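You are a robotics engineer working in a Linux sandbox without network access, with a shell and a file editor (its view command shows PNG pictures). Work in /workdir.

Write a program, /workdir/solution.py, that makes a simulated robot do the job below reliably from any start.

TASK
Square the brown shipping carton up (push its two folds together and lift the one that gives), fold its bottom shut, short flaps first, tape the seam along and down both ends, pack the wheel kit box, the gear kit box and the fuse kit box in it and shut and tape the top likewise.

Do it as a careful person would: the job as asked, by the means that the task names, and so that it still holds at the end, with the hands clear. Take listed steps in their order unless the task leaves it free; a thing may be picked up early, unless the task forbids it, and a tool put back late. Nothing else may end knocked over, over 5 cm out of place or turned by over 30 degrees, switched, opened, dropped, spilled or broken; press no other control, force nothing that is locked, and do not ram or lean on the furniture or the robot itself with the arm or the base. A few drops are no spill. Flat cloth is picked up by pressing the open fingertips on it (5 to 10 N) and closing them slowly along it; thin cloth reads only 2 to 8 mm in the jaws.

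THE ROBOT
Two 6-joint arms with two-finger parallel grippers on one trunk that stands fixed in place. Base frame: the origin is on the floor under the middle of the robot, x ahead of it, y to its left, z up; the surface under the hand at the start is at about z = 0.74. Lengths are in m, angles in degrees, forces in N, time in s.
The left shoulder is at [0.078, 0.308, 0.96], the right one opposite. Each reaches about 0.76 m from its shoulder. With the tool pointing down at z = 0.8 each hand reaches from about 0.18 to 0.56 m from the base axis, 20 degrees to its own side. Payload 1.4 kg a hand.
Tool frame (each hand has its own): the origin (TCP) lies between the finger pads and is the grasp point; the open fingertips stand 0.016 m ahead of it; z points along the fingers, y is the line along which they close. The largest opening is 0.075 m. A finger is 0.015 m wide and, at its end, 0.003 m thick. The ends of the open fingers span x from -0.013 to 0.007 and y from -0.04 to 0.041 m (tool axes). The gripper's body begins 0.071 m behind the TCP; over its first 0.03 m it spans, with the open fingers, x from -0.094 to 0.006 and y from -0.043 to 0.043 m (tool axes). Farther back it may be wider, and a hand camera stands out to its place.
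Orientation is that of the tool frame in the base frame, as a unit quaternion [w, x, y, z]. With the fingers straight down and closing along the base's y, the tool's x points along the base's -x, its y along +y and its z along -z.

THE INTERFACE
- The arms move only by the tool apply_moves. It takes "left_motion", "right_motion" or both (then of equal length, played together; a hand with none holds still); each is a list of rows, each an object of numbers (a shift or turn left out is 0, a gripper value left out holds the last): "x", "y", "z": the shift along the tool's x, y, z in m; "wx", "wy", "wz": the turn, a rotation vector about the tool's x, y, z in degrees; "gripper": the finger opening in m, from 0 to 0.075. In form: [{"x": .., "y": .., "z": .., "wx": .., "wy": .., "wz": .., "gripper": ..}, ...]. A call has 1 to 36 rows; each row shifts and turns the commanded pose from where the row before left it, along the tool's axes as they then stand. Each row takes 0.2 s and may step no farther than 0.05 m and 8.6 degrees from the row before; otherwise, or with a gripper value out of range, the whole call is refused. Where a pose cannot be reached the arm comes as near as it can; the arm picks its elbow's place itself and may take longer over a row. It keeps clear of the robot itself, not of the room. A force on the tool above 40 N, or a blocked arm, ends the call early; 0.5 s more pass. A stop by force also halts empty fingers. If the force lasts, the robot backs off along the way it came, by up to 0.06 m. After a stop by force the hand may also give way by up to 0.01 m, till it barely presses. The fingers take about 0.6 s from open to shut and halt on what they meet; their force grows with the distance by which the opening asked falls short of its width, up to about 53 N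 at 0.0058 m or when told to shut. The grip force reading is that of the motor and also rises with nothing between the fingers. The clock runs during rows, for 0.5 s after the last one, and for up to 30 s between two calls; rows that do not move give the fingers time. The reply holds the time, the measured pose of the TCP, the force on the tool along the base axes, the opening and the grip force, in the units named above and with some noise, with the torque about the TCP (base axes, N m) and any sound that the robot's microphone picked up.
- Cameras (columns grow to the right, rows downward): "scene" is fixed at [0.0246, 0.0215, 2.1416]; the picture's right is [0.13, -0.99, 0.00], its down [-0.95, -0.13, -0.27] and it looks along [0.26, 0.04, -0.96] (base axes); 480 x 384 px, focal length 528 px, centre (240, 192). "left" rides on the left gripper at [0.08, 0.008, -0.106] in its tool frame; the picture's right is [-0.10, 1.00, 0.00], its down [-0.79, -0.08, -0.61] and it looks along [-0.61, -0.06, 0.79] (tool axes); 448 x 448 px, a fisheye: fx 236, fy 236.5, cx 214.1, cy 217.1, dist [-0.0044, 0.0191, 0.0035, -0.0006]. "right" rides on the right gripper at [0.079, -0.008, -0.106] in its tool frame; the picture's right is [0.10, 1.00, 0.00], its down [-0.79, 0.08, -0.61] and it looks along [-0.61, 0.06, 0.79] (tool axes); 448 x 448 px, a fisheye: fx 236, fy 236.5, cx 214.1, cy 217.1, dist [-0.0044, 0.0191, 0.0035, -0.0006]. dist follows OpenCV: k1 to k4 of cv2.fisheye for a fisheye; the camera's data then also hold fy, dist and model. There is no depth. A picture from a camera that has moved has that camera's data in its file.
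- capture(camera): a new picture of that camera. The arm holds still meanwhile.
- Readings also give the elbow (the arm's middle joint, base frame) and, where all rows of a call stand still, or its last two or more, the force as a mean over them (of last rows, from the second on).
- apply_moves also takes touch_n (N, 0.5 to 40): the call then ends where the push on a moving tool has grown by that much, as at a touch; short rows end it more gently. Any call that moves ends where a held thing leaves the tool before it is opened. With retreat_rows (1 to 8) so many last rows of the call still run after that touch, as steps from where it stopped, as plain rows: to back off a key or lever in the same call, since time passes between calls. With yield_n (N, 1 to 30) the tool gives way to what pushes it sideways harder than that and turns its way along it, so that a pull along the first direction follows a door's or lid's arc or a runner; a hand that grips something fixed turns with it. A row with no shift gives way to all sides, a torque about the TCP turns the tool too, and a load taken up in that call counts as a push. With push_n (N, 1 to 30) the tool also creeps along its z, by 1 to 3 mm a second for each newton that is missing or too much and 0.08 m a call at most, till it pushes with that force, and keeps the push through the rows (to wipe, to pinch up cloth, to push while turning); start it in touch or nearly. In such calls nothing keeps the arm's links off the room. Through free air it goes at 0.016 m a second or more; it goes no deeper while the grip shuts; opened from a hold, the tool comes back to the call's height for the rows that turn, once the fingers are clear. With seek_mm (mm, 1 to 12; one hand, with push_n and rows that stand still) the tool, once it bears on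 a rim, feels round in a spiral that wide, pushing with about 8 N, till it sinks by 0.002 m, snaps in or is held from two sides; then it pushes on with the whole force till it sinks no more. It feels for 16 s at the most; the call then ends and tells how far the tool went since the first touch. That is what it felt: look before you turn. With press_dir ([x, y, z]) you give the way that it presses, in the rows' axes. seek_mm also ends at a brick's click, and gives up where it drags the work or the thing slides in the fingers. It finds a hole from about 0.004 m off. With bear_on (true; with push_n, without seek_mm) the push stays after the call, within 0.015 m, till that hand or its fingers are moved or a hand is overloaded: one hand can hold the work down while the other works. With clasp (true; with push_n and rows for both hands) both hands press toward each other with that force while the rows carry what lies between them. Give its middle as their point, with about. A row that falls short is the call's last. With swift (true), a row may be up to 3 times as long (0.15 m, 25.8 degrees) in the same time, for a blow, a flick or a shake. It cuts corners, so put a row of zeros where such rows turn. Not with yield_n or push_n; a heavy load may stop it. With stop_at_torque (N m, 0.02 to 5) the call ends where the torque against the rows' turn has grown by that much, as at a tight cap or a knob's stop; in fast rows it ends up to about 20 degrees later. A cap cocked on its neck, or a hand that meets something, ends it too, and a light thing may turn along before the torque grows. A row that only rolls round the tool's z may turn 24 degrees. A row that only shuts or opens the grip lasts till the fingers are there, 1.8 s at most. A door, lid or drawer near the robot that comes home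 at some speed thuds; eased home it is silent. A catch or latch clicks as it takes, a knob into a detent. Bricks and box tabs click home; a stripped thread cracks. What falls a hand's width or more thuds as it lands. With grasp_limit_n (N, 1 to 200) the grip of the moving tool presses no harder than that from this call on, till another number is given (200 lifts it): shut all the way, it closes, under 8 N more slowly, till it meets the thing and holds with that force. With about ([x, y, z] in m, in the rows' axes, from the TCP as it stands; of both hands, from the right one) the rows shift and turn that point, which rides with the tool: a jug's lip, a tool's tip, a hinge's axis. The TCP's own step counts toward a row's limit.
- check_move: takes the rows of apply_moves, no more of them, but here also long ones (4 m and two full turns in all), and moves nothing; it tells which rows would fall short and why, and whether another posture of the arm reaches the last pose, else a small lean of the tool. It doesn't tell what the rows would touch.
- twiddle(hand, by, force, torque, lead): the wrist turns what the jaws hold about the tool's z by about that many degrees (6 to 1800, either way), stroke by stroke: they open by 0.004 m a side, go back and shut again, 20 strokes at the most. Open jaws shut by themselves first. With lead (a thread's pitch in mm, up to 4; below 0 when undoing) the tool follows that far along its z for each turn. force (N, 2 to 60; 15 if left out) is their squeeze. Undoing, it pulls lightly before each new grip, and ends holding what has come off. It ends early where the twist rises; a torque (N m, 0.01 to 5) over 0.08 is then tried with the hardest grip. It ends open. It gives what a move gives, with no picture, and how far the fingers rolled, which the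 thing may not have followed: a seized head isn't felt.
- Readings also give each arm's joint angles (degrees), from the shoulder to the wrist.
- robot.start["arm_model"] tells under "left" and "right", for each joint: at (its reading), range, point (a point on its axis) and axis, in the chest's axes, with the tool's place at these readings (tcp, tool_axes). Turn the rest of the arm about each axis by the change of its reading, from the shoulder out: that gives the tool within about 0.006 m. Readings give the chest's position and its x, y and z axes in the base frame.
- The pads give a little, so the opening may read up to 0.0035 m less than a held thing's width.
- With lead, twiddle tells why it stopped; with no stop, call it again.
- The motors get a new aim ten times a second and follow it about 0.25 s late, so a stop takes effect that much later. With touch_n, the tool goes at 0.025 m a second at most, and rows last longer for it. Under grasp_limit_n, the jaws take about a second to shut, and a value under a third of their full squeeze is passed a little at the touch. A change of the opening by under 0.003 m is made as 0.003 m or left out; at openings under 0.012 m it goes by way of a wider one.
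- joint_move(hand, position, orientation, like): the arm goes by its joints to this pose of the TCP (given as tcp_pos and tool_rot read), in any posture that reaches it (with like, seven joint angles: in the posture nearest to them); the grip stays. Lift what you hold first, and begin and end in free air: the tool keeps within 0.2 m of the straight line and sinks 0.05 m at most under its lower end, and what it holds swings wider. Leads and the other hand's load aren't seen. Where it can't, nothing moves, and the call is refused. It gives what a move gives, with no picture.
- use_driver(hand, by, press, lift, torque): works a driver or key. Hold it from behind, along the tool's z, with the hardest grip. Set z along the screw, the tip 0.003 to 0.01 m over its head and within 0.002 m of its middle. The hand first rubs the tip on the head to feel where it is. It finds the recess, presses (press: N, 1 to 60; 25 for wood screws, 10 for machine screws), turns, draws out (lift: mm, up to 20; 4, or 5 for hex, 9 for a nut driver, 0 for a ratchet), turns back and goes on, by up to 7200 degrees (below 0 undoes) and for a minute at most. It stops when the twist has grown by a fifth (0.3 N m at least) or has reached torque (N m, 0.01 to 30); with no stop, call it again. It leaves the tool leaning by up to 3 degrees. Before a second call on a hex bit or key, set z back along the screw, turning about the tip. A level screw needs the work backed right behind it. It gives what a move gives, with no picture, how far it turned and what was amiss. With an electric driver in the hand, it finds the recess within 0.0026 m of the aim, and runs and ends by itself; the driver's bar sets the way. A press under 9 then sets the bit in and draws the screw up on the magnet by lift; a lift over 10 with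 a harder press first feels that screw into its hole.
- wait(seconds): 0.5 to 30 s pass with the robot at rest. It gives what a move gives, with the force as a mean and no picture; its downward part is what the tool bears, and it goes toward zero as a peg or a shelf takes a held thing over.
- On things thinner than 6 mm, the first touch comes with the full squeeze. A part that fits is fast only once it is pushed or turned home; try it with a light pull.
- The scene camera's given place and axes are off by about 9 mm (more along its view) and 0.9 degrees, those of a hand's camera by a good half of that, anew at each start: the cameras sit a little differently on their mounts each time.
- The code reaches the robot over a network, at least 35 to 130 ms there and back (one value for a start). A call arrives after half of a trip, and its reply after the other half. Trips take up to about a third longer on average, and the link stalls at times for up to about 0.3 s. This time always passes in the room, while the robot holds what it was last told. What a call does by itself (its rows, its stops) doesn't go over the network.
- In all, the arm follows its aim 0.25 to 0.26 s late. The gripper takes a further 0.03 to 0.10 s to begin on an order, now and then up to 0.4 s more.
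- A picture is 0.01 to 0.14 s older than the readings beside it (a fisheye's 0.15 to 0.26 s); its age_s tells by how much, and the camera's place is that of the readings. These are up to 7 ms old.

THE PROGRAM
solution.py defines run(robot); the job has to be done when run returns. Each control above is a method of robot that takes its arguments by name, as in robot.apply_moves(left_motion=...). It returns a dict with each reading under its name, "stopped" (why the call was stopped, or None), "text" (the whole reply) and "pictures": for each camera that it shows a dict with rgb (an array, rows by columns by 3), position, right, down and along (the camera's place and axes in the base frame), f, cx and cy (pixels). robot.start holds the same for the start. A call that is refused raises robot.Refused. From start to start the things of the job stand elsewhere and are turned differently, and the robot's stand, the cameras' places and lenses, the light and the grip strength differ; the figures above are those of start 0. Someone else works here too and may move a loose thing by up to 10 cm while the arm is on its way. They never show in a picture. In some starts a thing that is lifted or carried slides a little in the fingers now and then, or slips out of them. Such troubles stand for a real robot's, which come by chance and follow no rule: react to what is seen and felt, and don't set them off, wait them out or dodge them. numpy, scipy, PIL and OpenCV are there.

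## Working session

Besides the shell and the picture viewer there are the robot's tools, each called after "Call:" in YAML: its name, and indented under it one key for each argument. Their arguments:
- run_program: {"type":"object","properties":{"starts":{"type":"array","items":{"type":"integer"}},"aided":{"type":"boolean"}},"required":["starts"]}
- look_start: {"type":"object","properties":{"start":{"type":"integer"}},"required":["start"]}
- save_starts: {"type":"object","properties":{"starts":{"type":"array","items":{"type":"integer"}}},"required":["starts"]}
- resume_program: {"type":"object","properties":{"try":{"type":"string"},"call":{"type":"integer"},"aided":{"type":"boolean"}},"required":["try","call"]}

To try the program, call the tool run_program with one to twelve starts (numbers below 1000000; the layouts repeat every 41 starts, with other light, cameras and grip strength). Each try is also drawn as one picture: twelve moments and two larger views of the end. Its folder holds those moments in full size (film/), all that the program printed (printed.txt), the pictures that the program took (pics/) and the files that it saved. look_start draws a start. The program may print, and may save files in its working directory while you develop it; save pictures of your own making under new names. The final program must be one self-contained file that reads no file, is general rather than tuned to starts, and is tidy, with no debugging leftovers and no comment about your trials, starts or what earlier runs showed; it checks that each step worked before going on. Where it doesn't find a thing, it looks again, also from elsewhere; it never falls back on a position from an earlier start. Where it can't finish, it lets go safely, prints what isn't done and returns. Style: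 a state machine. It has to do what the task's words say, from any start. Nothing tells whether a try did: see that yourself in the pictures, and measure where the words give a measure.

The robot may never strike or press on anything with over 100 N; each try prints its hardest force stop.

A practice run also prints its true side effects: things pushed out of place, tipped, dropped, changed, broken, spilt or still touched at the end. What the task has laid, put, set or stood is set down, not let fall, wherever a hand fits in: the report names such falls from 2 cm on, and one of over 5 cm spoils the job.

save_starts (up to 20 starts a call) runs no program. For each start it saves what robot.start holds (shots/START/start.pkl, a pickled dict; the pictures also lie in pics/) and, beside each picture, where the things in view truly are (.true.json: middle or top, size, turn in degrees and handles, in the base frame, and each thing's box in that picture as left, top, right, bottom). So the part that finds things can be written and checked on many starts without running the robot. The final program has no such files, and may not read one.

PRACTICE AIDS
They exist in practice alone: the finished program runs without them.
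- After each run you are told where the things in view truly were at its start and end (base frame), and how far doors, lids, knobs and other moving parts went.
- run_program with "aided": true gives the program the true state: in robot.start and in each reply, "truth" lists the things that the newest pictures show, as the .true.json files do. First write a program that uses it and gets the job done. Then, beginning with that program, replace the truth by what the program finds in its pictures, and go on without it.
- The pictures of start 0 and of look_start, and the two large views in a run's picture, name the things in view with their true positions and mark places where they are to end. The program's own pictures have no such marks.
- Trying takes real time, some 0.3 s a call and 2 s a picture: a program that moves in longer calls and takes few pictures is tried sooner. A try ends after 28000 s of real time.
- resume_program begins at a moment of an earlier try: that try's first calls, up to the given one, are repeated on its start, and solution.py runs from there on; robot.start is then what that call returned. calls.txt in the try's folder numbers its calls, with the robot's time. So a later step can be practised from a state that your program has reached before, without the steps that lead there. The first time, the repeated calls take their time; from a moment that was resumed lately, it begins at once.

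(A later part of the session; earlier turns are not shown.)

```bash
cd /workdir && wc -l src/*; grep -n "^def \|^class \|    def " src/f_job.py src/d_*.py src/c_*.py src/e_*.py
```

```text
  177 src/a_arms.py
  159 src/b_rig.py
  128 src/c_calib.py
  437 src/d_things.py
  529 src/e_skills.py
  340 src/f_job.py
 1770 total
src/f_job.py:17:class Job:
src/f_job.py:20:    def __init__(self, robot):
src/f_job.py:25:    def run(self):
src/f_job.py:39:    def viewpoint(self, hand, target, turn, pitch, distance):
src/f_job.py:49:    def views_of(self, target, stance, distance=0.42):
src/f_job.py:57:    def survey(self):
src/f_job.py:77:    def look(self):
src/f_job.py:100:    def find(self, hand, thing):
src/f_job.py:112:    def settled(self, thing):
src/f_job.py:122:    def wall(self):
src/f_job.py:126:    def place(self, step):
src/f_job.py:136:    def astray(self, step, yaw, distance=0.02, turn=5):
src/f_job.py:140:    def decide(self):
src/f_job.py:160:    def lay(self):
src/f_job.py:165:    def open(self):
src/f_job.py:169:    def square(self):
src/f_job.py:173:    def tumble(self):
src/f_job.py:180:    def fold_short(self):
src/f_job.py:190:    def fold_long(self):
src/f_job.py:200:    def find_gun(self):
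src/f_job.py:213:    def drawn_in(self, gun):
src/f_job.py:220:    def take_gun(self, grasp):
src/f_job.py:224:    def move_gun(self, after):
src/f_job.py:235:    def ready_gun(self):
src/f_job.py:243:    def tape(self):
src/f_job.py:257:    def inspect(self):
src/f_job.py:272:    def put_back(self):
src/f_job.py:280:    def pack(self):
src/f_job.py:308:    def recover(self):
src/f_job.py:326:    def give_up(self):
src/f_job.py:339:def run(robot):
src/d_things.py:8:def ring(corners):
src/d_things.py:12:def rectangle(length, width, z):
src/d_things.py:16:def circle(x, y, z, radius):
src/d_things.py:20:def dotted(lines, spacing):
src/d_things.py:28:def hidden(points, eye, panels):
src/d_things.py:38:def peaks(scores, apart, count):
src/d_things.py:43:class Thing:
src/d_things.py:51:    def __init__(self, pose):
src/d_things.py:54:    def but(self, **changes):
src/d_things.py:59:    def moved(self, by, turn=0.0):
src/d_things.py:63:    def yaw(self):
src/d_things.py:66:    def panels(self):
src/d_things.py:69:    def unhidden(self, points, view):
src/d_things.py:72:    def seen(self, view):
src/d_things.py:78:    def evidence(self, views, rough=False):
src/d_things.py:88:    def rated(self, views):
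src/d_things.py:93:    def likeness(self, views):
src/d_things.py:96:    def nearby(self, views, step, shifts, turn, turns, rough=True, count=1):
src/d_things.py:107:    def snapped(self, views, reach, swing):
src/d_things.py:114:    def candidates(self, views, count):
src/d_things.py:122:        def plan(z):
src/d_things.py:140:    def outline(self):
src/d_things.py:143:    def found(self, views):
src/d_things.py:146:    def strayed(self, views):
src/d_things.py:150:    def refined(self, views):
src/d_things.py:153:    def checked(self, views):
src/d_things.py:156:    def near(self, other, distance, turn):
src/d_things.py:161:def best(things):
src/d_things.py:165:class Kit(Thing):
src/d_things.py:169:    def __init__(self, name, size, hue, seat):
src/d_things.py:173:    def outline(self):
src/d_things.py:177:    def lines(self):
src/d_things.py:181:    def panels(self):
src/d_things.py:185:    def headed(self, yaw):
src/d_things.py:189:    def checked(self, views):
src/d_things.py:195:    def likeness(self, views):
src/d_things.py:209:class Gun(Thing):
src/d_things.py:218:    def __init__(self):
src/d_things.py:221:    def lines(self):
src/d_things.py:234:    def redness(self, views):
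src/d_things.py:241:    def likeness(self, views):
src/d_things.py:244:    def swung(self, views):
src/d_things.py:251:    def on_edge(self, views):
src/d_things.py:256:    def strayed(self, views):
src/d_things.py:262:    def refined(self, views):
src/d_things.py:267:class Carton(Thing):
src/d_things.py:278:    def __init__(self):
src/d_things.py:282:    def base(self, wall):
src/d_things.py:290:    def wall(self, wall):
src/d_things.py:295:    def flap(self, end, wall):
src/d_things.py:301:    def panels(self):
src/d_things.py:304:    def lines(self):
src/d_things.py:311:    def outline(self):
src/d_things.py:316:    def site(self):
src/d_things.py:321:    def foot(self):
src/d_things.py:326:    def turns(self):
src/d_things.py:330:    def upper(self, side):
src/d_things.py:334:    def bends(self, *sides):
src/d_things.py:337:    def folded(self, angle, *indices):
src/d_things.py:343:    def sealed(self, ends):
src/d_things.py:346:    def opened(self, spread):
src/d_things.py:351:    def placed(self, place, yaw):
src/d_things.py:354:    def tipped(self, degrees):
src/d_things.py:358:    def rested(self):
src/d_things.py:362:    def varied(self, change):
src/d_things.py:372:    def change_from(self, other):
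src/d_things.py:376:    def likelihood(self, views, expected, rough=False):
src/d_things.py:379:    def drawn_in(self, views, expected, width):
src/d_things.py:396:    def fitted(self, views, expected):
src/d_things.py:407:    def refined(self, views, swing=15):
src/d_things.py:415:    def holds(self, kit):
src/d_things.py:418:    def bare_spots(self, views):
src/d_things.py:435:def kits():
src/c_calib.py:8:class View:
src/c_calib.py:11:    def __init__(self, picture, hand, q):
src/c_calib.py:16:    def rays(self, pixels):
src/c_calib.py:23:    def project(self, points):
src/c_calib.py:32:    def clear(self):
src/c_calib.py:40:    def features(self):
src/c_calib.py:46:    def edges(self):
src/c_calib.py:61:    def shows(self, points):
src/c_calib.py:64:    def crossing(self, points, directions):
src/c_calib.py:70:    def sample(self, way, at, rough=False):
src/c_calib.py:73:    def support(self, points, directions, shifts=0.0, rough=False):
src/c_calib.py:77:    def colours(self, points):
src/c_calib.py:82:def camera_pose(hand, q, mount, errors):
src/c_calib.py:87:def matches(views):
src/c_calib.py:99:def calibrate(views, mounts):
src/e_skills.py:11:def reachable(*keys, margin=3):
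src/e_skills.py:15:def eased(hand, goal, about=None):
src/e_skills.py:23:def easy(key):
src/e_skills.py:27:def raised(key, by):
src/e_skills.py:31:def pointing(hand, points):
src/e_skills.py:37:def drag(rig, paths, tools, press):
src/e_skills.py:48:def slide(rig, carton, place, turn):
src/e_skills.py:53:    def tracks(arms, turn):
src/e_skills.py:65:def ridge(angle):
src/e_skills.py:70:def block(lean, force, gap=0.0):
src/e_skills.py:76:def prise(rig, carton, push):
src/e_skills.py:78:    def hands(angle, force, gap=0.0):
src/e_skills.py:85:    def span():
src/e_skills.py:104:def square(rig, carton, most, hold):
src/e_skills.py:106:    def fork(angle, effort=1.0):
src/e_skills.py:128:def clasp(site, point, pitch, gap=0.0, force=0.0, lean=38):
src/e_skills.py:134:def tumble(rig, carton, place):
src/e_skills.py:141:    def aloft(t, height, pitch):
src/e_skills.py:158:def shift(rig, carton, place, yaw):
src/e_skills.py:164:    def finger(hand, site, pitch, steeper, gap=0.0, force=0.0):
src/e_skills.py:167:    def ease(hand, way):
src/e_skills.py:173:    def hands(site, gap=0.0, force=0.0):
src/e_skills.py:186:def facing(side, angle):
src/e_skills.py:191:def on_flap(site, hand, side, angle, radius, lean, gap=0.0, push=0.0, press=0.0, twist=0.0):
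src/e_skills.py:205:def crease(rig, carton, side, hold):
src/e_skills.py:230:def overfold(rig, carton, hold):
src/e_skills.py:232:    def both(*stroke):
src/e_skills.py:243:def straddle(site, up, force=0.0):
src/e_skills.py:248:def hold_shut(rig, carton):
src/e_skills.py:258:def carried(thing, grasp, up=0.0):
src/e_skills.py:264:def take(rig, hand, thing, grasp):
src/e_skills.py:279:def grasp_seen(rig):
src/e_skills.py:290:def lower(rig, thing):
src/e_skills.py:300:def release(rig, rise, opening):
src/e_skills.py:309:def put(rig, thing, opening=0.075):
src/e_skills.py:316:def let_go(rig):
src/e_skills.py:325:def withdraw(rig):
src/e_skills.py:342:def roomy(goals, wall, margin):
src/e_skills.py:344:    def clearance(goal):
src/e_skills.py:352:def handy(gun, wall, margin):
src/e_skills.py:359:def handy_place(gun, place, wall):
src/e_skills.py:369:def turning_way(gun, after, wall):
src/e_skills.py:378:def nudge(rig, path, press, wall):
src/e_skills.py:386:def draw_in(rig, gun, place, wall):
src/e_skills.py:394:def topple(rig, gun, wall):
src/e_skills.py:402:def turn_over(rig, gun, place, wall):
src/e_skills.py:407:    def hanging(tool, angle):
src/e_skills.py:410:    def laying(after, roll, angle):
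src/e_skills.py:430:def rolling(site, grasp, along, up, slope, out=0.0, lift=0.0):
src/e_skills.py:442:def trail(rig, *keys, step=0.005):
src/e_skills.py:449:def tape(rig, carton):
src/e_skills.py:484:def grasp_of(kit, along=0.0, pitch=0.0, lean=0.0):
src/e_skills.py:489:def hand_over(rig, kit, carton, place):
src/e_skills.py:505:def stowing_grasp(kit, berth, stage):
src/e_skills.py:513:def stow(rig, kit, grasp, carton, berth):
```

```bash
cd /workdir && cat src/f_job.py; sed -n 1,125p src/e_skills.py
```

```text
# ---------------------------------------------------------------- the job

SURVEY = {
    'left': [(16, 41, 49, 66, 58, 82), (22, 16, 136, -15, 45, 77), (-8, 2, 117, 65, 48, 97), (64, 1, 98, 78, 142, 82),
             (69, -29, 108, 72, 130, 59), (47, 14, 123, 21, 131, -51), (41, 29, 93, 69, 91, -89), (-8, 23, 77, 69, 45, -59)],
    'right': [(-31, 0, 146, 9, 54, 84), (39, -23, 120, 71, 141, 40), (-23, 44, 73, 77, 58, 46), (-6, 43, 40, 79, 115, 37),
              (13, 30, 88, 79, 127, -56), (30, 4, 115, 58, 128, -90), (9, 17, 76, 75, 59, -69), (-25, 24, 80, 65, 70, -67)]}
BERTHS = [(0.039, -0.033, 10, 0.025, -3), (-0.033, 0.0, -5, 0.0, 0), (0.039, 0.061, 9, -0.026, 18)]
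SIGHT = unit([-0.2, 0, 1])
STANCES = [{'left': (-20, 24), 'right': (20, 24)}, {'left': (10, 33), 'right': (50, 33)}]
LIMITS = dict(survey=3, look=120, decide=200, lay=12, open=8, square=4, tumble=9, fold_short=16, fold_long=20, tape=14,
              inspect=6, put_back=8, pack=24, recover=16, draw_in=4)


class Job:
    """The state machine. Each state is a method that returns the next one; `decide` picks it by what was last seen."""

    def __init__(self, robot):
        self.rig, self.tries = Rig(robot), collections.Counter()
        self.carton, self.gun, self.kits = Carton(), Gun(), kits()
        self.before, self.mat, self.gun_home, self.taped, self.packed = None, None, None, 0, 0

    def run(self):
        state = self.survey
        while state and self.tries[state.__name__] < LIMITS[state.__name__]:
            self.tries[state.__name__] += 1
            try:
                state = state()
            except Trouble as trouble:
                print('%s: %s' % (state.__name__, trouble))
                state = self.recover
        if state:
            self.give_up()

    # ------------------------------------------------------------ seeing

    def viewpoint(self, hand, target, turn, pitch, distance):
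        """The tool's pose whose camera shows the target, as nearly at that turn, pitch and distance as the arm can."""
        camera, pitches = self.rig.arms[hand].mount.p, sorted(range(0, 61, 3), key=lambda other: abs(other - pitch))
        for share, farther, pitch in itertools.product((1, 0.7, 0.4, 0), (1, 0.85, 1.2), pitches):
            R = down(azimuth(target - shoulder(hand)) + share * turn, pitch)
            goal = Pose(target - R @ (camera + farther * distance * SIGHT), R)
            if reachable({hand: goal}, margin=5):
                return goal
        raise Trouble('the %s hand cannot look at %s' % (hand, np.round(target, 2)))

    def views_of(self, target, stance, distance=0.42):
        self.rig.move({hand: self.viewpoint(hand, target, *stance[hand], distance) for hand in stance},
                      grip=dict.fromkeys(stance, 0.075), rest=SETTLE, **TRAVEL)
        views = [self.rig.view(hand) for hand in stance]
        if len(stance) == 2:
            self.rig.regain()
        return views

    def survey(self):
        """Look around with both hands, calibrate the arms by the pictures and find the things in them."""
        rig, views, roll = self.rig, [], 8 * (self.tries['survey'] - 1) * np.eye(6)[5]
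        for pair in zip(*SURVEY.values()):
            rig.move({hand: forward(hand, q + roll) for hand, q in zip(HANDS, pair)}, rest=SETTLE, **TRAVEL)
            views += [rig.view(hand) for hand in HANDS]
        errors, share = calibrate(views, {hand: arm.mount for hand, arm in rig.arms.items()})
        for hand, arm in rig.arms.items():
            arm.errors = errors[hand]
        for view in views:
            view.pose = camera_pose(view.hand, view.q, rig.arms[view.hand].mount, errors[view.hand])
        self.carton, self.gun, *anchors = (thing.found(views) for thing in (self.carton, self.gun, *self.kits))
        rows = [[kit.but(pose=anchor.pose).moved(kit.seat - anchor.seat).snapped(views, 0.016, 6) for kit in self.kits]
                for anchor in anchors]
        self.kits = max(rows, key=lambda row: sum(kit.fit for kit in row))
        if share < 0.3 or min(self.carton.fit, self.gun.fit, np.mean([kit.fit for kit in self.kits])) < Thing.sure / 2:
            return self.survey
        self.mat = np.median([kit.pose.p - kit.seat for kit in self.kits], 0)
        return self.look

    def look(self):
        """Find the carton: as the last step was to leave it, or as it was before that step.

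        A faint sight of it counts if the look from elsewhere puts it at the same place.
        """
        views, aim = [], self.carton
        for stance in STANCES:
            views += self.views_of(aim.pose.p, stance)
            seen = self.carton.refined(views)
            if seen.fit < 1.25 * seen.sure:
                seen = best([seen] + [guess.refined(views, 60) for guess in (self.carton, self.before) if guess])
            if seen.fit < seen.sure:
                seen = best([seen] + [self.carton.moved(side * 0.2 * Y).refined(views, 30) for side in (1, -1)])
            if seen.fit > 1.25 * seen.sure and seen.near(aim, 0.05, 180):
                break
            if aim is not self.carton and seen.fit < seen.sure and seen.near(aim, 0.01, 4):
                seen = aim
            aim = seen if seen.fit > seen.sure else aim
        if seen.fit < seen.sure:
            raise Trouble('the carton is not to be seen')
        self.carton = self.before = seen.folded(90, slice(self.taped)).rested()
        return self.decide

    def find(self, hand, thing):
        """Look for a kit box or the gun where it should be, then around there and from elsewhere."""
        views, target, thing = [], thing.pose.p, thing.but(screens=self.carton.pose.at(self.carton.panels()))
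        for stance, distance in (((0, 8), 0.32), ((25, 25), 0.4), ((-25, 35), 0.42)):
            views += self.views_of(target, {hand: stance}, distance)
            seen = thing.refined(views)
            if seen.fit < 1.5 * seen.sure:
                seen = best([seen, self.settled(thing.strayed(views)).checked(views)])
            if seen.fit > seen.sure:
                return seen
        raise Trouble('the %s is not to be seen' % thing.name)

    def settled(self, thing):
        """The thing at the height of what it stands on."""
        if not isinstance(thing, Kit):
            return thing
        padded = self.carton.holds(thing) or (np.abs(thing.pose.p - self.mat)[:2] < (0.14, 0.075)).all()
        return thing.moved((TABLE + 0.008 * padded - thing.pose.p[2]) * Z)

    # ------------------------------------------------------------ deciding

    @property
    def wall(self):
        """Where the wall is that the table ends at, on the right."""
        return self.mat[1] - 0.885

    def place(self, step):
        """Where the carton, a kit or the gun is to be for a step: within reach, and clear of the other things."""
        x, y, _ = self.mat
        near, left, right = max(x - 0.1, 0.39), min(y - 0.22, -0.05), max(y - 0.44, self.gun.pose.p[1] + 0.26, -0.28)
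        return np.array({'spin': (x - 0.07, y - 0.35), 'square': (max(x - 0.125, 0.39), y - 0.395),
                         'tumble': (max(x - 0.08, 0.39), left), 'fold': (near, left),
                         'tape': (max(near, 0.44), min(y - 0.225, -0.145)), 'pack': (near, right),
                         'stage': (max(x - 0.155, 0.31), self.carton.pose.p[1] + (0.23, 0.235, 0.28)[self.packed % 3]),
                         'gun': (max(x - 0.07, 0.42), y - 0.64)}[step])

    def astray(self, step, yaw, distance=0.02, turn=5):
        return (np.linalg.norm(self.carton.pose.p[:2] - self.place(step)) > distance
                or abs(wrap(self.carton.yaw - yaw, 360 if self.carton.spread < 10 else 180)) > turn)

    def decide(self):
        carton = self.carton
        if self.rig.cut():
            return self.inspect
        if carton.spread < 10:
            return self.lay if self.astray('square', 90) else self.open
        if carton.turns == 0 and abs(carton.spread - 90) > 5:
            return self.square
        if self.gun_home and (self.taped == 2 or carton.turns != (1, 3)[self.taped]):
            return self.put_back
        if self.taped == 2:
            return None
        if carton.turns != (1, 3)[self.taped]:
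            return self.tumble
        if self.taped and self.packed < 3:
            return self.pack
        return self.fold_short if min(carton.bends(Y, -Y)) < 70 and max(carton.bends(X, -X)) < 30 else self.fold_long

    # ------------------------------------------------------------ the steps

    def lay(self):
        turn = wrap(90 - self.carton.yaw)
        self.carton = slide(self.rig, self.carton, self.place('spin' if abs(turn) > 40 else 'square'), np.clip(turn, -40, 40))
        return self.look

    def open(self):
        self.carton = prise(self.rig, self.carton, min(24 + self.tries['open'], 27))
        return self.look

    def square(self):
        self.carton = square(self.rig, self.carton, 135, 6 * self.tries['square'])
        return self.look

    def tumble(self):
        if self.carton.turns == 1 and self.astray('fold', 90, 0.06, 12):
            self.carton = shift(self.rig, self.carton, self.place('fold'), 90)
        else:
            self.carton = tumble(self.rig, self.carton, self.place('tumble'))
        return self.look

    def fold_short(self):
        fresh = [side for side in (-Y, Y) if self.carton.bends(side)[0] < 35]
        if self.astray('fold', 90, 0.04, 10):
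            self.carton = shift(self.rig, self.carton, self.place('fold'), 90)
        elif fresh:
            self.carton = crease(self.rig, self.carton, fresh[0], 0.5)
        else:
            self.carton = overfold(self.rig, self.carton, 8)
        return self.look

    def fold_long(self):
        fresh = [side for side in (-X, X) if self.carton.bends(side)[0] < 38]
        if self.astray('tape', 128, 0.02, 4.5):
            self.carton = shift(self.rig, self.carton, self.place('tape'), 127)
        elif fresh:
            self.carton = crease(self.rig, self.carton, fresh[0], 4)
        else:
            return self.tape
        return self.look

    def find_gun(self):
        """Find the gun, and get it back on its plate if a slip has left it otherwise."""
        for _ in range(6):
            seen = self.find('right', self.gun)
            self.gun = seen.but(heel=0)
            if not seen.heel:
                return
            if seen.heel == 180:
                self.gun = (turn_over(self.rig, seen, self.place('gun'), self.wall) or self.drawn_in(seen)).but(heel=0)
            else:
                self.gun = topple(self.rig, seen, self.wall).but(heel=0)
        raise Trouble('the tape gun does not come to lie on its plate')

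    def drawn_in(self, gun):
        """Only a few tries, since a gun that does not follow the fingertips may be worked over the table's edge."""
        self.tries['draw_in'] += 1
        if self.tries['draw_in'] > LIMITS['draw_in']:
            raise Trouble('the tape gun does not come within reach')
        return draw_in(self.rig, gun, self.place('gun'), self.wall)

    def take_gun(self, grasp):
        self.gun = take(self.rig, 'right', self.gun, grasp)
        self.gun_home = self.gun_home or self.gun

    def move_gun(self, after):
        """Bring the gun a step nearer to that pose."""
        way = turning_way(self.gun, after, self.wall)
        if way is None:
            self.gun = self.drawn_in(self.gun)
            return
        grasp, after = way
        self.take_gun(grasp)
        self.rig.move(*({'right': carried(at, grasp, 0.012)} for at in (self.gun, after)), step=0.015, turn=4)
        self.gun = put(self.rig, after, 0.058)

    def ready_gun(self):
        for _ in range(7):
            self.find_gun()
            if handy(self.gun, self.wall, 3):
                return
            self.move_gun(handy_place(self.gun, self.place('gun'), self.wall))
        raise Trouble('the tape gun does not come to lie ready')

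    def tape(self):
        """Lay the gun ready if need be, hold the long flaps shut with the left hand and tape with the right one."""
        rig = self.rig
        self.carton = hold_shut(rig, self.carton)
        self.ready_gun()
        self.take_gun(TAPING_GRASP)
        low, high = carried(self.gun, TAPING_GRASP, 0.07), eased('right', carried(self.gun.moved(0.03 * Y), TAPING_GRASP, 0.2))
        rig.move({'right': low}, {'right': high}, step=0.02)
        tape(rig, self.carton)
        rig.move({'right': high}, arc=True, step=0.04, turn=6)
        rig.move({'right': low}, step=0.02)
        put(rig, self.gun, 0.058)
        return self.inspect

    def inspect(self):
        """The seam counts as taped if it stays shut and the tape shows all along it and down both ends."""
        self.carton = self.carton.sealed(self.taped + 1)
        self.look()
        views = (self.views_of(self.carton.site.at((0, 0.06, 0.05)), {'left': (0, 33)}, 0.36)
                 + self.views_of(self.carton.site.at((0, -0.112, 0.03)), {'right': (75, 20)}, 0.3))
        shut, bare = min(self.carton.bends(X, -X)) > 70, self.carton.bare_spots(views)
        if shut and (not bare or self.tries['inspect'] >= 3):
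            if bare:
                print('Not done: covering all of the %s seam and its ends with tape' % ('bottom', 'top')[self.taped])
            self.taped, self.tries['inspect'] = self.taped + 1, 0
        self.carton = self.carton.sealed(self.taped)
        self.rig.heard.clear()
        return self.decide

    def put_back(self):
        self.find_gun()
        if self.gun.near(self.gun_home, 0.02, 10):
            self.gun_home = None
            return self.look
        self.move_gun(self.gun_home)
        return self.put_back

    def pack(self):
        """Bring the next kit box a step nearer to its berth. One that was lost over the carton may lie in it unseen."""
        if self.astray('pack', 90, 0.03, 8):
            self.carton = shift(self.rig, self.carton, self.place('pack'), 90)
            return self.look
        kit, berth, stage = self.kits[self.packed], BERTHS[self.packed], self.place('stage')
        hand = 'right' if self.carton.holds(kit) or stowing_grasp(kit, berth, stage) else 'left'
        self.rig.move({other: PARK[other] for other in HANDS if other != hand}, **TRAVEL)
        try:
            kit = self.find(hand, kit)
        except Trouble:
            if not self.carton.holds(kit):
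                raise
        self.kits[self.packed] = kit
        if not self.carton.holds(kit):
            if hand == 'left':
                self.kits[self.packed] = hand_over(self.rig, kit, self.carton, stage)
                return self.pack
            grasp = stowing_grasp(kit, berth, stage)
            if grasp is None:
                return self.pack
            kit = self.kits[self.packed] = stow(self.rig, kit, grasp, self.carton, berth)
        self.look()
        self.packed += self.carton.holds(kit)
        return self.decide

    # ------------------------------------------------------------ when something goes wrong

    def recover(self):
        """Draw the hands back. What one of them still holds goes back; what it has lost is sought below it."""
        rig = self.rig
        if rig.held and rig.empty():
            (hand, thing, grasp), rig.held = rig.held, None
            lost = self.settled(thing.moved(((rig.pose(hand) @ grasp.inverse()).p - thing.pose.p) * [1, 1, 0]))
            if isinstance(thing, Kit):
                self.kits[self.packed] = lost
            else:
                self.gun = lost
        withdraw(rig)
        if rig.held:
            hand, thing, grasp = rig.held
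            rig.move(raised({hand: rig.goal(hand)}, max(1.0 - rig.goal(hand).p[2], 0)))
            rig.move({hand: eased(hand, carried(thing, grasp, 0.2))}, arc=True, step=0.04, turn=6)
            put(rig, thing)
        return self.survey if self.mat is None else self.look

    def give_up(self):
        with contextlib.suppress(Trouble):
            self.recover()
        with contextlib.suppress(Trouble):
            if self.rig.held:
                let_go(self.rig)
            withdraw(self.rig)
        steps = ['squaring the carton up', 'shutting and taping its bottom', *('packing the ' + kit.name for kit in self.kits),
                 'shutting and taping its top']
        done = (self.carton.turns > 0) + self.taped + self.packed
        print('Not done: ' + ', '.join(steps[done:] + ['putting the tape gun back'] * bool(self.gun_home)))


def run(robot):
    Job(robot).run()


# ---------------------------------------------------------------- squaring the carton up and moving it

SHUT = dict.fromkeys(HANDS, 0.0)
TRAVEL = dict(arc=True, step=0.05, turn=8)
SETTLE = 4  # rows at rest before a picture, which is older than the readings
PARK = {'left': Pose((0.3, 0.42, 1.03), down(0, 20)), 'right': Pose((0.33, -0.36, 1.08), down(0, 20))}


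def reachable(*keys, margin=3):
    return all(inverse(hand, goal)[1] > margin for key in keys for hand, goal in key.items())


def eased(hand, goal, about=None):
    """The goal, leant about the fingertips (or that point) toward the shoulder as far as the arm needs to reach it."""
    about = goal.at(TIP) if about is None else about
    axis = np.cross(about - shoulder(hand), Z)
    leant = (Pose(about, rot(axis, angle)) @ goal.shifted(-about) for angle in range(0, 61, 3))
    return next((pose for pose in leant if reachable({hand: pose}, margin=5)), goal)


def easy(key):
    return {hand: eased(hand, goal) for hand, goal in key.items()}


def raised(key, by):
    return easy({hand: goal.free().shifted(by * Z) for hand, goal in key.items()})


def pointing(hand, points):
    """The most upright way for the fingers to touch all of these points, or None."""
    tools = (down(azimuth(np.mean(points, 0) - shoulder(hand)), pitch) for pitch in range(10, 56, 5))
    return next((R for R in tools if reachable(*({hand: touch(point, R)} for point in points), margin=12)), None)


def drag(rig, paths, tools, press):
    """Press the shut fingertips on the first point of their path and draw them along it."""
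    if any(R is None for R in tools.values()):
        raise Trouble('the fingertips cannot get there')
    pulls = {hand: np.vstack([np.zeros(3), -0.55 * unit(np.diff(path, axis=0) + 1e-9)]) for hand, path in paths.items()}
    keys = [{hand: touch(paths[hand][k], R, force=press * (Z + pulls[hand][k])) for hand, R in tools.items()} for k in range(5)]
    rig.move(raised(keys[0], 0.05), grip=dict.fromkeys(tools, 0.0), **TRAVEL)
    rig.move(raised(keys[0], 0.01), *keys, step=0.012, turn=3, rest=1)
    rig.move(raised(keys[-1], 0.01), raised(keys[-1], 0.06))


def slide(rig, carton, place, turn):
    """Slide the flat carton to the place and turn it."""
    way = heading(90 - turn / 2)
    arm = way * min(np.array([0.155, 0.095]) / np.maximum(np.abs(way @ carton.pose.R)[::2], 1e-6))

    def tracks(arms, turn):
        return {hand: [carton.moved(t * (place - carton.pose.p), t * turn).pose.at(arm @ carton.pose.R)
                       for t in np.linspace(0, 1, 5)] for hand, arm in arms.items()}

    place = np.r_[place[:2], carton.pose.p[2]]
    paths = tracks({'left': arm, 'right': -arm}, turn)
    if pointing('left', paths['left']) is None:
        paths, turn = tracks({'right': np.zeros(3)}, 0), 0
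    drag(rig, paths, {hand: pointing(hand, path) for hand, path in paths.items()}, 6)
    return carton.moved(place - carton.pose.p, turn)


def ridge(angle):
    """Where the fold that gives is, from the carton's foot, at that spread."""
    return np.array([0, -Carton.LENGTH / 2 - Carton.WIDTH * cos(angle), Carton.WIDTH * sin(angle)])


def block(lean, force, gap=0.0):
    """The left fingertips on the table, beside the fold that stays down. They chatter if they slide tip first, so
    they wait there for the right hand to bring the carton up to them."""
    return touch((0, Carton.LENGTH / 2 + 0.005 + gap, 0), down(0, 15, -lean), force=(0, force, 5.5))


def prise(rig, carton, push):
    """Push the two folds together and lift the right one. If they come no nearer, the carton is laid down again."""
    def hands(angle, force, gap=0.0):
        tip = ridge(angle) - (0, 0.005 + gap, np.interp(angle, [0, 8, 90], [0, 0.003, 0.02]))
        tool = down(0, 15, np.interp(angle, [8, 45, 100], [-3, 5, 20]))
        back = max(force - (np.interp(force, [10, 20], [10, 3]) if angle == 0 else 3), 0)
        return carton.foot.key(left=block(35 + max(angle - 30, 0) / 5, back, max(gap - 0.022, 0)),
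                               right=touch(tip, tool, force=(0, -force, 3 if angle == 0 else -1.5)))

    def span():
        return np.linalg.norm(rig.pose('left').at(TIP) - rig.pose('right').at(TIP))

    carton = carton.moved(0.01 * carton.site.R[:, 1])
    rig.move(raised(hands(0, 0, 0.022), 0.05), grip=SHUT, **TRAVEL)
    rig.move(raised(hands(0, 0, 0.022), 0.006), hands(0, 0, 0.022), *(hands(0, force) for force in range(3, 18)), step=0.01)
    flat = span()
    rig.move(*(hands(0, force) for force in range(18, push + 1)), hands(8, push), hands(16, 0.8 * push), step=0.005)
    rig.move(hands(26, 10), hands(40, 6), hands(55, 3.5), step=0.012)
    if span() < flat - 0.025:
        carton = carton.opened(45)
        rig.move(*(hands(angle, 3.5) for angle in (70, 85, 100)), step=0.012)
        rig.move(*(hands(angle, 0) for angle in (85, 70, 55, 40)), hands(30, 0, 0.03), step=0.02)
    else:
        rig.move(*(hands(angle, 3) for angle in (40, 25, 5)), hands(5, 0, 0.03), step=0.02)
    rig.move(raised(hands(60, 0, 0.085), 0.04))
    return carton


def square(rig, carton, most, hold):
    """Straddle the upper right fold and bend the walls past square, since they spring back."""
    def fork(angle, effort=1.0):
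        lead = min(0.012, 0.025 * cos(angle) / sin(angle)) - 0.003
        tip = ridge(angle) + (0, lead, np.interp(angle, [70, 95], [-0.012, -0.02]))
        goal = touch(tip, down(0, 15, 25), (0, -0.03, 0.016),
                     -effort * np.interp(angle, [45, 70, 100, 135], [0, 2.5, 3.5, 2]) * Y)
        return goal.loaded(goal.at((0, 0.03, 0.016)), effort * np.interp(angle, [85, 105, 135], [0, 7, 6]) * Z)

    carton = carton.moved(0.008 * carton.site.R[:, 1])
    foot, first = carton.foot, carton.spread
    away = foot.key(left=block(48, 0), right=fork(first, 0).shifted(-0.033 * Y))
    rig.move(raised(away, 0.06), grip={'left': 0.0, 'right': 0.06}, **TRAVEL)
    rig.move(raised(away, 0.006), foot.key(left=block(48, 0), right=fork(first, 0).shifted(-0.02 * Y)),
             *(foot.key(left=block(48, 1.5), right=fork(a)) for a in np.linspace(first, 105, 7)), step=0.012)
    rig.move(foot.key(left=block(48, 0, 0.04).free().shifted(0.03 * Z)),
             foot.key(left=block(35, 0, 0.14).free().shifted(0.16 * Z)))
    rig.move(*(foot.key(right=fork(a)) for a in np.linspace(110, most, 5)), step=0.01)
    rig.wait(hold)
    rig.move(*(foot.key(right=fork(a, k)) for a, k in zip(np.linspace(most, 85, 7), np.linspace(0.7, 0, 7))), step=0.012)
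    rig.move(foot.key(right=fork(85, 0).shifted((0, -0.03, 0.05))))
    return carton.opened(90)
```

```bash
cd /workdir && sed -n 43,163p src/d_things.py; sed -n 267,417p src/d_things.py; cat runs/097_start266/calls.txt | awk '{printf "%s ", $0} NR%6==0{print ""}' | cut -c1-260; ls runs/097_start266/pics/*.png | xargs -n1 basename | tr '\n' ' '
```

```text
class Thing:
    """Something with a pose, edges (lines) that pictures show and faces (panels) that hide them, in its own axes.

    screens are other things' faces that may hide it.
    support tells how well the last pictures bore it out in all, and fit for each spot; it is seen from a fit of `sure` on.
    """
    spacing, period, sure, screens = 0.006, 360, 0.22, np.zeros((0, 4, 3))

    def __init__(self, pose):
        self.pose, self.support, self.fit = pose, 0.0, 0.0

    def but(self, **changes):
        other = copy.copy(self)
        vars(other).update(changes)
        return other

    def moved(self, by, turn=0.0):
        return self.but(pose=Pose(self.pose.p + by, rot(Z, turn) @ self.pose.R))

    @property
    def yaw(self):
        return azimuth(self.pose.R[:, 0])

    def panels(self):
        return np.zeros((0, 4, 3))

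    def unhidden(self, points, view):
        return ~hidden(points, view.pose.p, np.vstack([self.pose.at(self.panels()), self.screens]))

    def seen(self, view):
        """The points of its edges that face the camera, and their directions."""
        points, directions = dotted(self.pose.at(self.lines()), self.spacing)
        free = self.unhidden(points, view)
        return points[free], directions[free]

    def evidence(self, views, rough=False):
        """The support that the pictures give its edges, and how much of them they show; no spot counts twice."""
        total = np.zeros(2)
        for view in views:
            points, directions = self.seen(view)
            at, way, _ = view.crossing(points, directions)
            weight = view.shows(points) / np.exp(-cdist(at.T, at.T, 'sqeuclidean') / 18).sum(1)
            total += weight @ view.sample(way, at, rough), weight.sum()
        return total

    def rated(self, views):
        support, shown = self.evidence(views)
        support *= self.likeness(views)
        return self.but(support=support, fit=support / max(shown, 20))

    def likeness(self, views):
        return 1.0

    def nearby(self, views, step, shifts, turn, turns, rough=True, count=1):
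        """Itself at the best peaks in a grid of places and turns around where it is."""
        offsets, angles = np.arange(-shifts, shifts + 1) * step, np.arange(-turns, turns + 1) * turn
        grid = np.stack(np.meshgrid(offsets, offsets, 0, indexing='ij'), -1)
        scores = np.zeros((len(angles), len(offsets), len(offsets)))
        for view in views:
            points, directions = self.seen(view)
            for layer, R in zip(scores, (rot(Z, angle) for angle in angles)):
                layer += view.support(self.pose.p + (points - self.pose.p) @ R.T, directions @ R.T, grid, rough).sum(-1)
        return [self.moved(grid[i, j, 0], angles[k]) for k, i, j in peaks(scores, 5, count)]

    def snapped(self, views, reach, swing):
        """Itself, moved on the table to where its edges lie on those of the pictures."""
        turn = math.degrees(0.004 / np.linalg.norm(self.lines()[..., :2], axis=-1).max())
        [thing] = self.nearby(views, 0.004, round(reach / 0.004), turn, round(swing / turn))
        [thing] = thing.nearby(views, 0.0015, 3, turn / 3, 3, False)
        return thing.nearby(views, 0.0005, 2, turn / 9, 2, False)[0].rated(views)

    def candidates(self, views, count):
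        """The places on the table that its level edges fit best."""
        cell = 0.004
        cells = np.stack(np.meshgrid(np.arange(0.15, 0.8, cell), np.arange(-0.85, 0.45, cell), [0], indexing='ij'), -1)
        cells = cells[:, :, 0]
        ways = np.array([heading(way * 180 / WAYS) for way in range(WAYS)])[:, None]

        @functools.cache
        def plan(z):
            total, count = np.zeros((WAYS,) + cells.shape[:2], np.float32), 1
            for view in views:
                shown = view.shows(cells + z * Z) & (np.linalg.norm(cells + z * Z - view.pose.p, axis=-1) < 0.55)
                total[:, shown] += view.support(cells[shown] + z * Z, ways, rough=True)
                count = count + shown
            return np.pad(total / count, [(0, 0), (64, 64), (64, 64)]).astype(np.float32)

        points, directions = dotted(self.pose.at(self.outline()), 1.5 * self.spacing)
        angles = np.arange(0, self.period, math.degrees(0.006 / np.linalg.norm((points - self.pose.p)[:, :2], axis=1).max()))
        scores = np.zeros((len(angles),) + cells.shape[:2], np.float32)
        for score, angle in zip(scores, angles):
            spots = 64 + np.round((points - self.pose.p) @ rot(Z, angle).T / cell).astype(int)
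            for (i, j, _), z, direction in zip(spots, np.round(points[:, 2] / 0.003) * 0.003, directions):
                way = round((azimuth(direction) + angle) * WAYS / 180) % WAYS
                score += plan(z)[way, i:i + score.shape[0], j:j + score.shape[1]]
        return [self.moved((cells[i, j] - self.pose.p) * [1, 1, 0], angles[k]) for k, i, j in peaks(scores, 7, count)]

    def outline(self):
        return self.lines()

    def found(self, views):
        return best(thing.snapped(views, 0.004, 3) for thing in self.candidates(views, 5))

    def strayed(self, views):
        """Itself, wherever and however it has come to lie."""
        return self.found(views)

    def refined(self, views):
        return self.snapped(views, 0.024, 10)

    def checked(self, views):
        return self.snapped(views, 0.008, 4)

    def near(self, other, distance, turn):
        return (np.linalg.norm((self.pose.p - other.pose.p)[:2]) < distance
                and abs(wrap(self.yaw - other.yaw, self.period)) < turn)


def best(things):
    return max(things, key=lambda thing: thing.support)

class Carton(Thing):
    """A tube of four walls with a flap at either end of each: x runs along it, z to its bottom end.

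    spread is the angle between the front and the left wall (90 when square); flaps[end][wall] are the flaps' angles
    inward, for the ends (bottom, top) and the walls (left, back, right, front); tapes is the number of taped ends.
    """
    name, spacing = 'carton', 0.008
    LENGTH, WIDTH, FLAP, CARD = 0.22, 0.15, 0.075, 0.003
    HINGE = (0.047, 0.051, 0.047, 0.051)
    LEEWAY, WEIGHTS = np.array([15, 15, 4, 6, 4, 12, 12, 12, 12]), np.array([3, 3, 8, 3, 5, 2, 2, 2, 2])

    def __init__(self):
        super().__init__(Pose([0, 0, TABLE + 0.0065], np.column_stack([Y, -Z, -X])))
        self.spread, self.flaps, self.tapes = 2.0, np.zeros((2, 4)), 0

    def base(self, wall):
        """The middle of a wall, the direction along it and its outward normal, in the carton's axes."""
        across, along = self.WIDTH / 2 * heading(self.spread), self.LENGTH / 2 * X
        corners = [along + across, along - across, -along - across, -along + across]
        a, b = corners[wall], corners[(wall + 1) % 4]
        normal = np.cross(Z, unit(b - a))
        return (a + b) / 2 + self.CARD / 2 * normal, (b - a) / 2, normal

    def wall(self, wall):
        middle, half, _ = self.base(wall)
        rise = self.HINGE[wall] * Z
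        return middle + np.array([-half - rise, half - rise, half + rise, -half + rise])

    def flap(self, end, wall):
        middle, half, normal = self.base(wall)
        out, angle = (1 - 2 * end) * Z, self.flaps[end, wall]
        half, leaf = half - self.CARD * unit(half), self.FLAP * (cos(angle) * out - sin(angle) * normal)
        return middle + self.HINGE[wall] * out + np.array([-half, half, half + leaf, -half + leaf])

    def panels(self):
        return np.array([self.wall(w) for w in range(4)] + [self.flap(e, w) for e in range(2) for w in range(4)])

    def lines(self):
        if self.spread < 10:
            return self.outline()
        panels = self.panels()
        long = panels[5:5 + 4 * self.tapes:2]
        return np.vstack([panels[:4, 1:3], 0.3 * long[:, :2] + 0.7 * long[:, :1:-1]] + [ring(flap) for flap in panels[4:]])

    def outline(self):
        """Of the flat carton: the upper layer."""
        return np.vstack([self.wall(0)[None, 1:3]] + [ring(self.flap(e, w)) for e in range(2) for w in range(2)])

    @property
    def site(self):
        """Level axes at its centre, with y along it to the robot's left."""
        return Pose(self.pose.p, rot(Z, wrap(self.yaw - 90, 180)))

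    @property
    def foot(self):
        """The same axes on the table, under the middle of the front wall."""
        return Pose(self.pose.at(self.base(3)[0]) * [1, 1, 0] + TABLE * Z, self.site.R)

    @property
    def turns(self):
        """Quarter turns from lying on the front wall: 1 is bottom up, 3 upright."""
        return round(math.atan2(self.pose.R[2, 2], -self.pose.R[2, 1]) / (math.pi / 2)) % 4

    def upper(self, side):
        """The index of the upper flap on that side (a direction in the axes of its site)."""
        return self.turns // 2, int(np.argmax([self.pose.R @ self.base(w)[2] @ self.site.R @ side for w in range(4)]))

    def bends(self, *sides):
        return [self.flaps[self.upper(side)] for side in sides]

    def folded(self, angle, *indices):
        flaps = self.flaps.copy()
        for index in indices:
            flaps[index] = angle
        return self.but(flaps=flaps)

    def sealed(self, ends):
        return self.folded(90, slice(ends)).but(tapes=ends)

    def opened(self, spread):
        """Itself at another spread, with the front wall where it is."""
        other = self.but(spread=spread)
        return other.moved(self.pose.R @ (self.base(3)[0] - other.base(3)[0]))

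    def placed(self, place, yaw):
        return self.moved(np.r_[np.asarray(place)[:2] - self.pose.p[:2], 0], wrap(yaw - self.yaw, 180))

    def tipped(self, degrees):
        """Itself, turned about its length so that the side toward the robot rises."""
        return self.but(pose=Pose(self.pose.p, rot(self.site.R[:, 1], degrees) @ self.pose.R)).rested()

    def rested(self):
        """Itself, lifted or lowered to touch the table."""
        return self.moved((TABLE + self.CARD / 2 - self.pose.at(self.panels())[..., 2].min()) * Z)

    def varied(self, change):
        """Itself, changed in place (three values, mm), direction, spread and upper flaps (degrees)."""
        other = self.moved(change[:3] / 1000, change[3])
        if self.spread < 10:
            return other
        flaps = self.flaps.copy()
        flaps[self.turns // 2] += change[5:] * (self.turns % 2)
        other = other.but(spread=np.clip(self.spread + change[4], 12, 135), flaps=flaps)
        return other.moved((other.rested().pose.p - self.rested().pose.p) * Z)

    def change_from(self, other):
        return np.r_[1000 * (self.pose.p - other.pose.p)[:2], 1000 * (self.pose.p - self.rested().pose.p)[2],
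                     wrap(self.yaw - other.yaw), self.spread - other.spread, (self.flaps - other.flaps)[self.turns // 2]]

    def likelihood(self, views, expected, rough=False):
        return self.evidence(views, rough)[0] - self.WEIGHTS @ np.log1p((self.change_from(expected) / self.LEEWAY) ** 2)

    def drawn_in(self, views, expected, width):
        """One step toward the edges that the pictures show within `width` pixels of its own."""
        points, directions = dotted(self.pose.at(self.lines()), self.spacing)
        others = [dotted(other.pose.at(other.lines()), self.spacing)[0] for other in map(self.varied, 0.1 * np.eye(9))]
        offsets, change = np.linspace(-width, width, 4 * width + 1)[:, None], self.change_from(expected)
        pull = 10 * self.WEIGHTS / (self.LEEWAY ** 2 + change ** 2)
        normal, target = np.diag(pull + 0.02), -pull * change
        for view in views:
            free = self.unhidden(points, view) & view.shows(points)
            at, way, across = view.crossing(points[free], directions[free])
            support = view.sample(way, at[:, None] + offsets * across[:, None])
            odds = np.exp(6 * support - 2 * (offsets / width) ** 2)
            miss, weight = (odds * offsets).sum(0) / odds.sum(0), np.maximum((odds * support).sum(0) / odds.sum(0), 0)
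            slope = np.array([10 * ((view.project(other[free]) - at) * across).sum(0) for other in others])
            normal, target = normal + (slope * weight) @ slope.T, target + (slope * weight) @ miss
        return self.varied(np.linalg.solve(normal, target))

    def fitted(self, views, expected):
        carton = self
        for width in (6, 4, 3):
            carton = carton.drawn_in(views, expected, width)
        for wall in range(4 if self.turns % 2 else 0):
            bent = [carton.folded(angle, (self.turns // 2, wall)) for angle in range(-6, 105, 6)]
            carton = max([carton] + bent, key=lambda c: c.likelihood(views, expected))
        for width in (3, 2, 2):
            carton = carton.drawn_in(views, expected, width)
        return carton.rated(views)

    def refined(self, views, swing=15):
        guesses = self.nearby(views, 0.008, 14, 3, swing // 3, count=6)
        for change in (-12, 12) if self.spread > 10 else ():
            guesses += self.varied(change * np.eye(9)[4]).nearby(views, 0.008, 4, 3, 4, count=2)
        guesses.sort(key=lambda guess: -guess.likelihood(views, self, True))
        fits = (guess.fitted(views, self) for guess in [self] + guesses[:3])
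        return max(fits, key=lambda fit: fit.likelihood(views, self))

    def holds(self, kit):
        return (np.abs(self.site.local(kit.pose.p)[:2]) < (self.WIDTH / 2, self.LENGTH / 2)).all()

1 4.6 s apply_moves 2 4.8 s capture 3 4.9 s capture 4 9.8 s apply_moves 5 9.9 s capture 6 10.1 s capture 
7 15.5 s apply_moves 8 15.7 s capture 9 15.8 s capture 10 20.7 s apply_moves 11 20.8 s capture 12 21.0 s capture 
13 26.1 s apply_moves 14 26.2 s capture 15 26.3 s capture 16 30.8 s apply_moves 17 30.9 s capture 18 31.1 s capture 
19 34.7 s apply_moves 20 34.9 s capture 21 35.0 s capture 22 39.1 s apply_moves 23 39.2 s capture 24 39.4 s capture 
25 62.3 s apply_moves 26 62.4 s capture 27 62.6 s capture 28 66.3 s apply_moves 29 71.0 s apply_moves 30 73.0 s apply_moves 
31 76.1 s apply_moves 32 76.3 s capture 33 76.4 s capture 34 79.9 s apply_moves 35 83.2 s apply_moves 36 85.2 s apply_moves 
37 88.3 s apply_moves 38 88.4 s capture 39 88.5 s capture 40 92.5 s apply_moves 41 98.2 s apply_moves 42 102.1 s apply_moves 
43 105.2 s apply_moves 44 107.7 s apply_moves 45 109.5 s apply_moves 46 113.0 s apply_moves 47 113.2 s capture 48 113.3 s capture 
49 117.2 s apply_moves 50 122.9 s apply_moves 51 127.0 s apply_moves 52 130.2 s apply_moves 53 132.7 s apply_moves 54 134.6 s apply_moves 
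55 138.0 s apply_moves 56 138.1 s capture 57 138.3 s capture 58 141.7 s apply_moves 59 144.9 s apply_moves 60 147.0 s apply_moves 
61 149.9 s apply_moves 62 150.0 s capture 63 150.2 s capture 64 154.2 s apply_moves 65 159.8 s apply_moves 66 164.1 s apply_moves 
67 167.4 s apply_moves 68 169.8 s apply_moves 69 171.7 s apply_moves 70 175.1 s apply_moves 71 175.3 s capture 72 175.4 s capture 
73 178.9 s apply_moves 74 182.2 s apply_moves 75 184.2 s apply_moves 76 187.1 s apply_moves 77 187.2 s capture 78 187.3 s capture 
79 191.3 s apply_moves 80 197.0 s apply_moves 81 201.3 s apply_moves 82 204.6 s apply_moves 83 207.2 s apply_moves 84 209.1 s apply_moves 
85 212.6 s apply_moves 86 212.7 s capture 87 212.8 s capture 88 216.2 s apply_moves 89 219.4 s apply_moves 90 221.5 s apply_moves 
91 224.4 s apply_moves 92 224.5 s capture 93 224.6 s capture 94 228.7 s apply_moves 95 234.4 s apply_moves 96 238.7 s apply_moves 
97 242.0 s apply_moves 98 245.0 s apply_moves 99 247.9 s apply_moves 100 249.3 s apply_moves 101 253.0 s apply_moves 102 253.1 s capture 
103 253.3 s capture 104 263.5 s apply_moves 105 263.6 s capture 106 263.8 s capture 107 278.3 s apply_moves 108 278.4 s capture 
109 278.6 s capture 110 288.7 s apply_moves 111 288.8 s capture 112 288.9 s capture 113 303.9 s apply_moves 114 304.0 s capture 
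115 304.2 s capture 116 313.7 s apply_moves 117 313.8 s capture 118 313.9 s capture 119 328.2 s apply_moves 120 328.4 s capture 
121 328.5 s capture 122 338.3 s apply_moves 123 338.4 s capture 124 338.6 s capture 125 352.8 s apply_moves 126 352.9 s capture 
127 353.0 s capture 128 362.7 s apply_moves 129 362.9 s capture 130 363.0 s capture 131 377.6 s apply_moves 132 377.8 s capture 
133 377.9 s capture 134 388.0 s apply_moves 135 388.1 s capture 136 388.3 s capture 137 403.2 s apply_moves 138 403.3 s capture 
139 403.5 s capture 140 413.4 s apply_moves 141 413.6 s capture 142 413.7 s capture 143 428.9 s apply_moves 144 429.0 s capture 
145 429.2 s capture 146 439.1 s apply_moves 147 439.3 s capture 148 439.4 s capture 149 453.9 s apply_moves 150 454.1 s capture 
151 454.2 s capture 152 463.6 s apply_moves 153 463.7 s capture 154 463.8 s capture 155 478.3 s apply_moves 156 478.4 s capture 
157 478.5 s capture 158 487.6 s apply_moves 159 487.8 s capture 160 487.9 s capture 161 502.6 s apply_moves 162 502.7 s capture 
163 502.9 s capture 164 512.6 s apply_moves 165 512.8 s capture 166 512.9 s capture 167 527.2 s apply_moves 168 527.3 s capture 
169 527.5 s capture 170 536.9 s apply_moves 171 537.0 s capture 172 537.1 s capture 173 551.1 s apply_moves 174 551.2 s capture 
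175 551.4 s capture 176 560.7 s apply_moves 177 560.8 s capture 178 561.0 s capture 179 575.0 s apply_moves 180 575.2 s capture 
181 575.3 s capture 182 584.8 s apply_moves 183 584.9 s capture 184 585.0 s capture 185 599.4 s apply_moves 186 599.5 s capture 
187 599.6 s capture 188 609.3 s apply_moves 189 609.5 s capture 190 609.6 s capture 191 624.6 s apply_moves 192 624.7 s capture 
193 624.9 s capture 194 634.3 s apply_moves 195 634.4 s capture 196 634.5 s capture 197 649.2 s apply_moves 198 649.4 s capture 
199 649.5 s capture 200 659.5 s apply_moves 201 659.7 s capture 202 659.8 s capture 
000_left.png 000_right.png 000_scene.png 002_left.png 003_right.png 006_left.png 007_right.png 010_left.png 011_right.png 014_left.png 015_right.png 018_left.png 019_right.png 021_left.png 022_right.png 025_left.png 026_right.png 029_left.png 030_right.png 033_left.png 034_right.png 041_left.png 042_right.png 049_left.png 050_right.png 061_left.png 062_right.png 073_left.png 074_right.png 080_left.png 081_right.png 091_left.png 092_right.png 098_left.png 099_right.png 109_left.png 110_right.png 116_left.png 117_right.png 128_left.png 129_right.png 132_left.png 133_right.png 136_left.png 137_right.png 139_left.png 140_right.png 143_left.png 144_right.png 146_left.png 147_right.png 150_left.png 151_right.png 153_left.png 154_right.png 157_left.png 158_right.png 160_left.png 161_right.png 164_left.png 165_right.png 167_left.png 168_right.png 171_left.png 172_right.png 174_left.png 175_right.png 178_left.png 179_right.png 181_left.png 182_right.png 185_left.png 186_right.png 188_left.png 189_right.png 192_left.png 193_right.png 195_left.png 196_right.png 198_left.png 199_right.png 202_left.png 203_right.png 205_left.png 206_right.png 208_left.png 209_right.png 212_left.png 213_right.png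 215_left.png 216_right.png 218_left.png 219_right.png 222_left.png 223_right.png 225_left.png 226_right.png 228_left.png 229_right.png 232_left.png 233_right.png 235_left.png 236_right.png 238_left.png 239_right.png 242_left.png 243_right.png 
```

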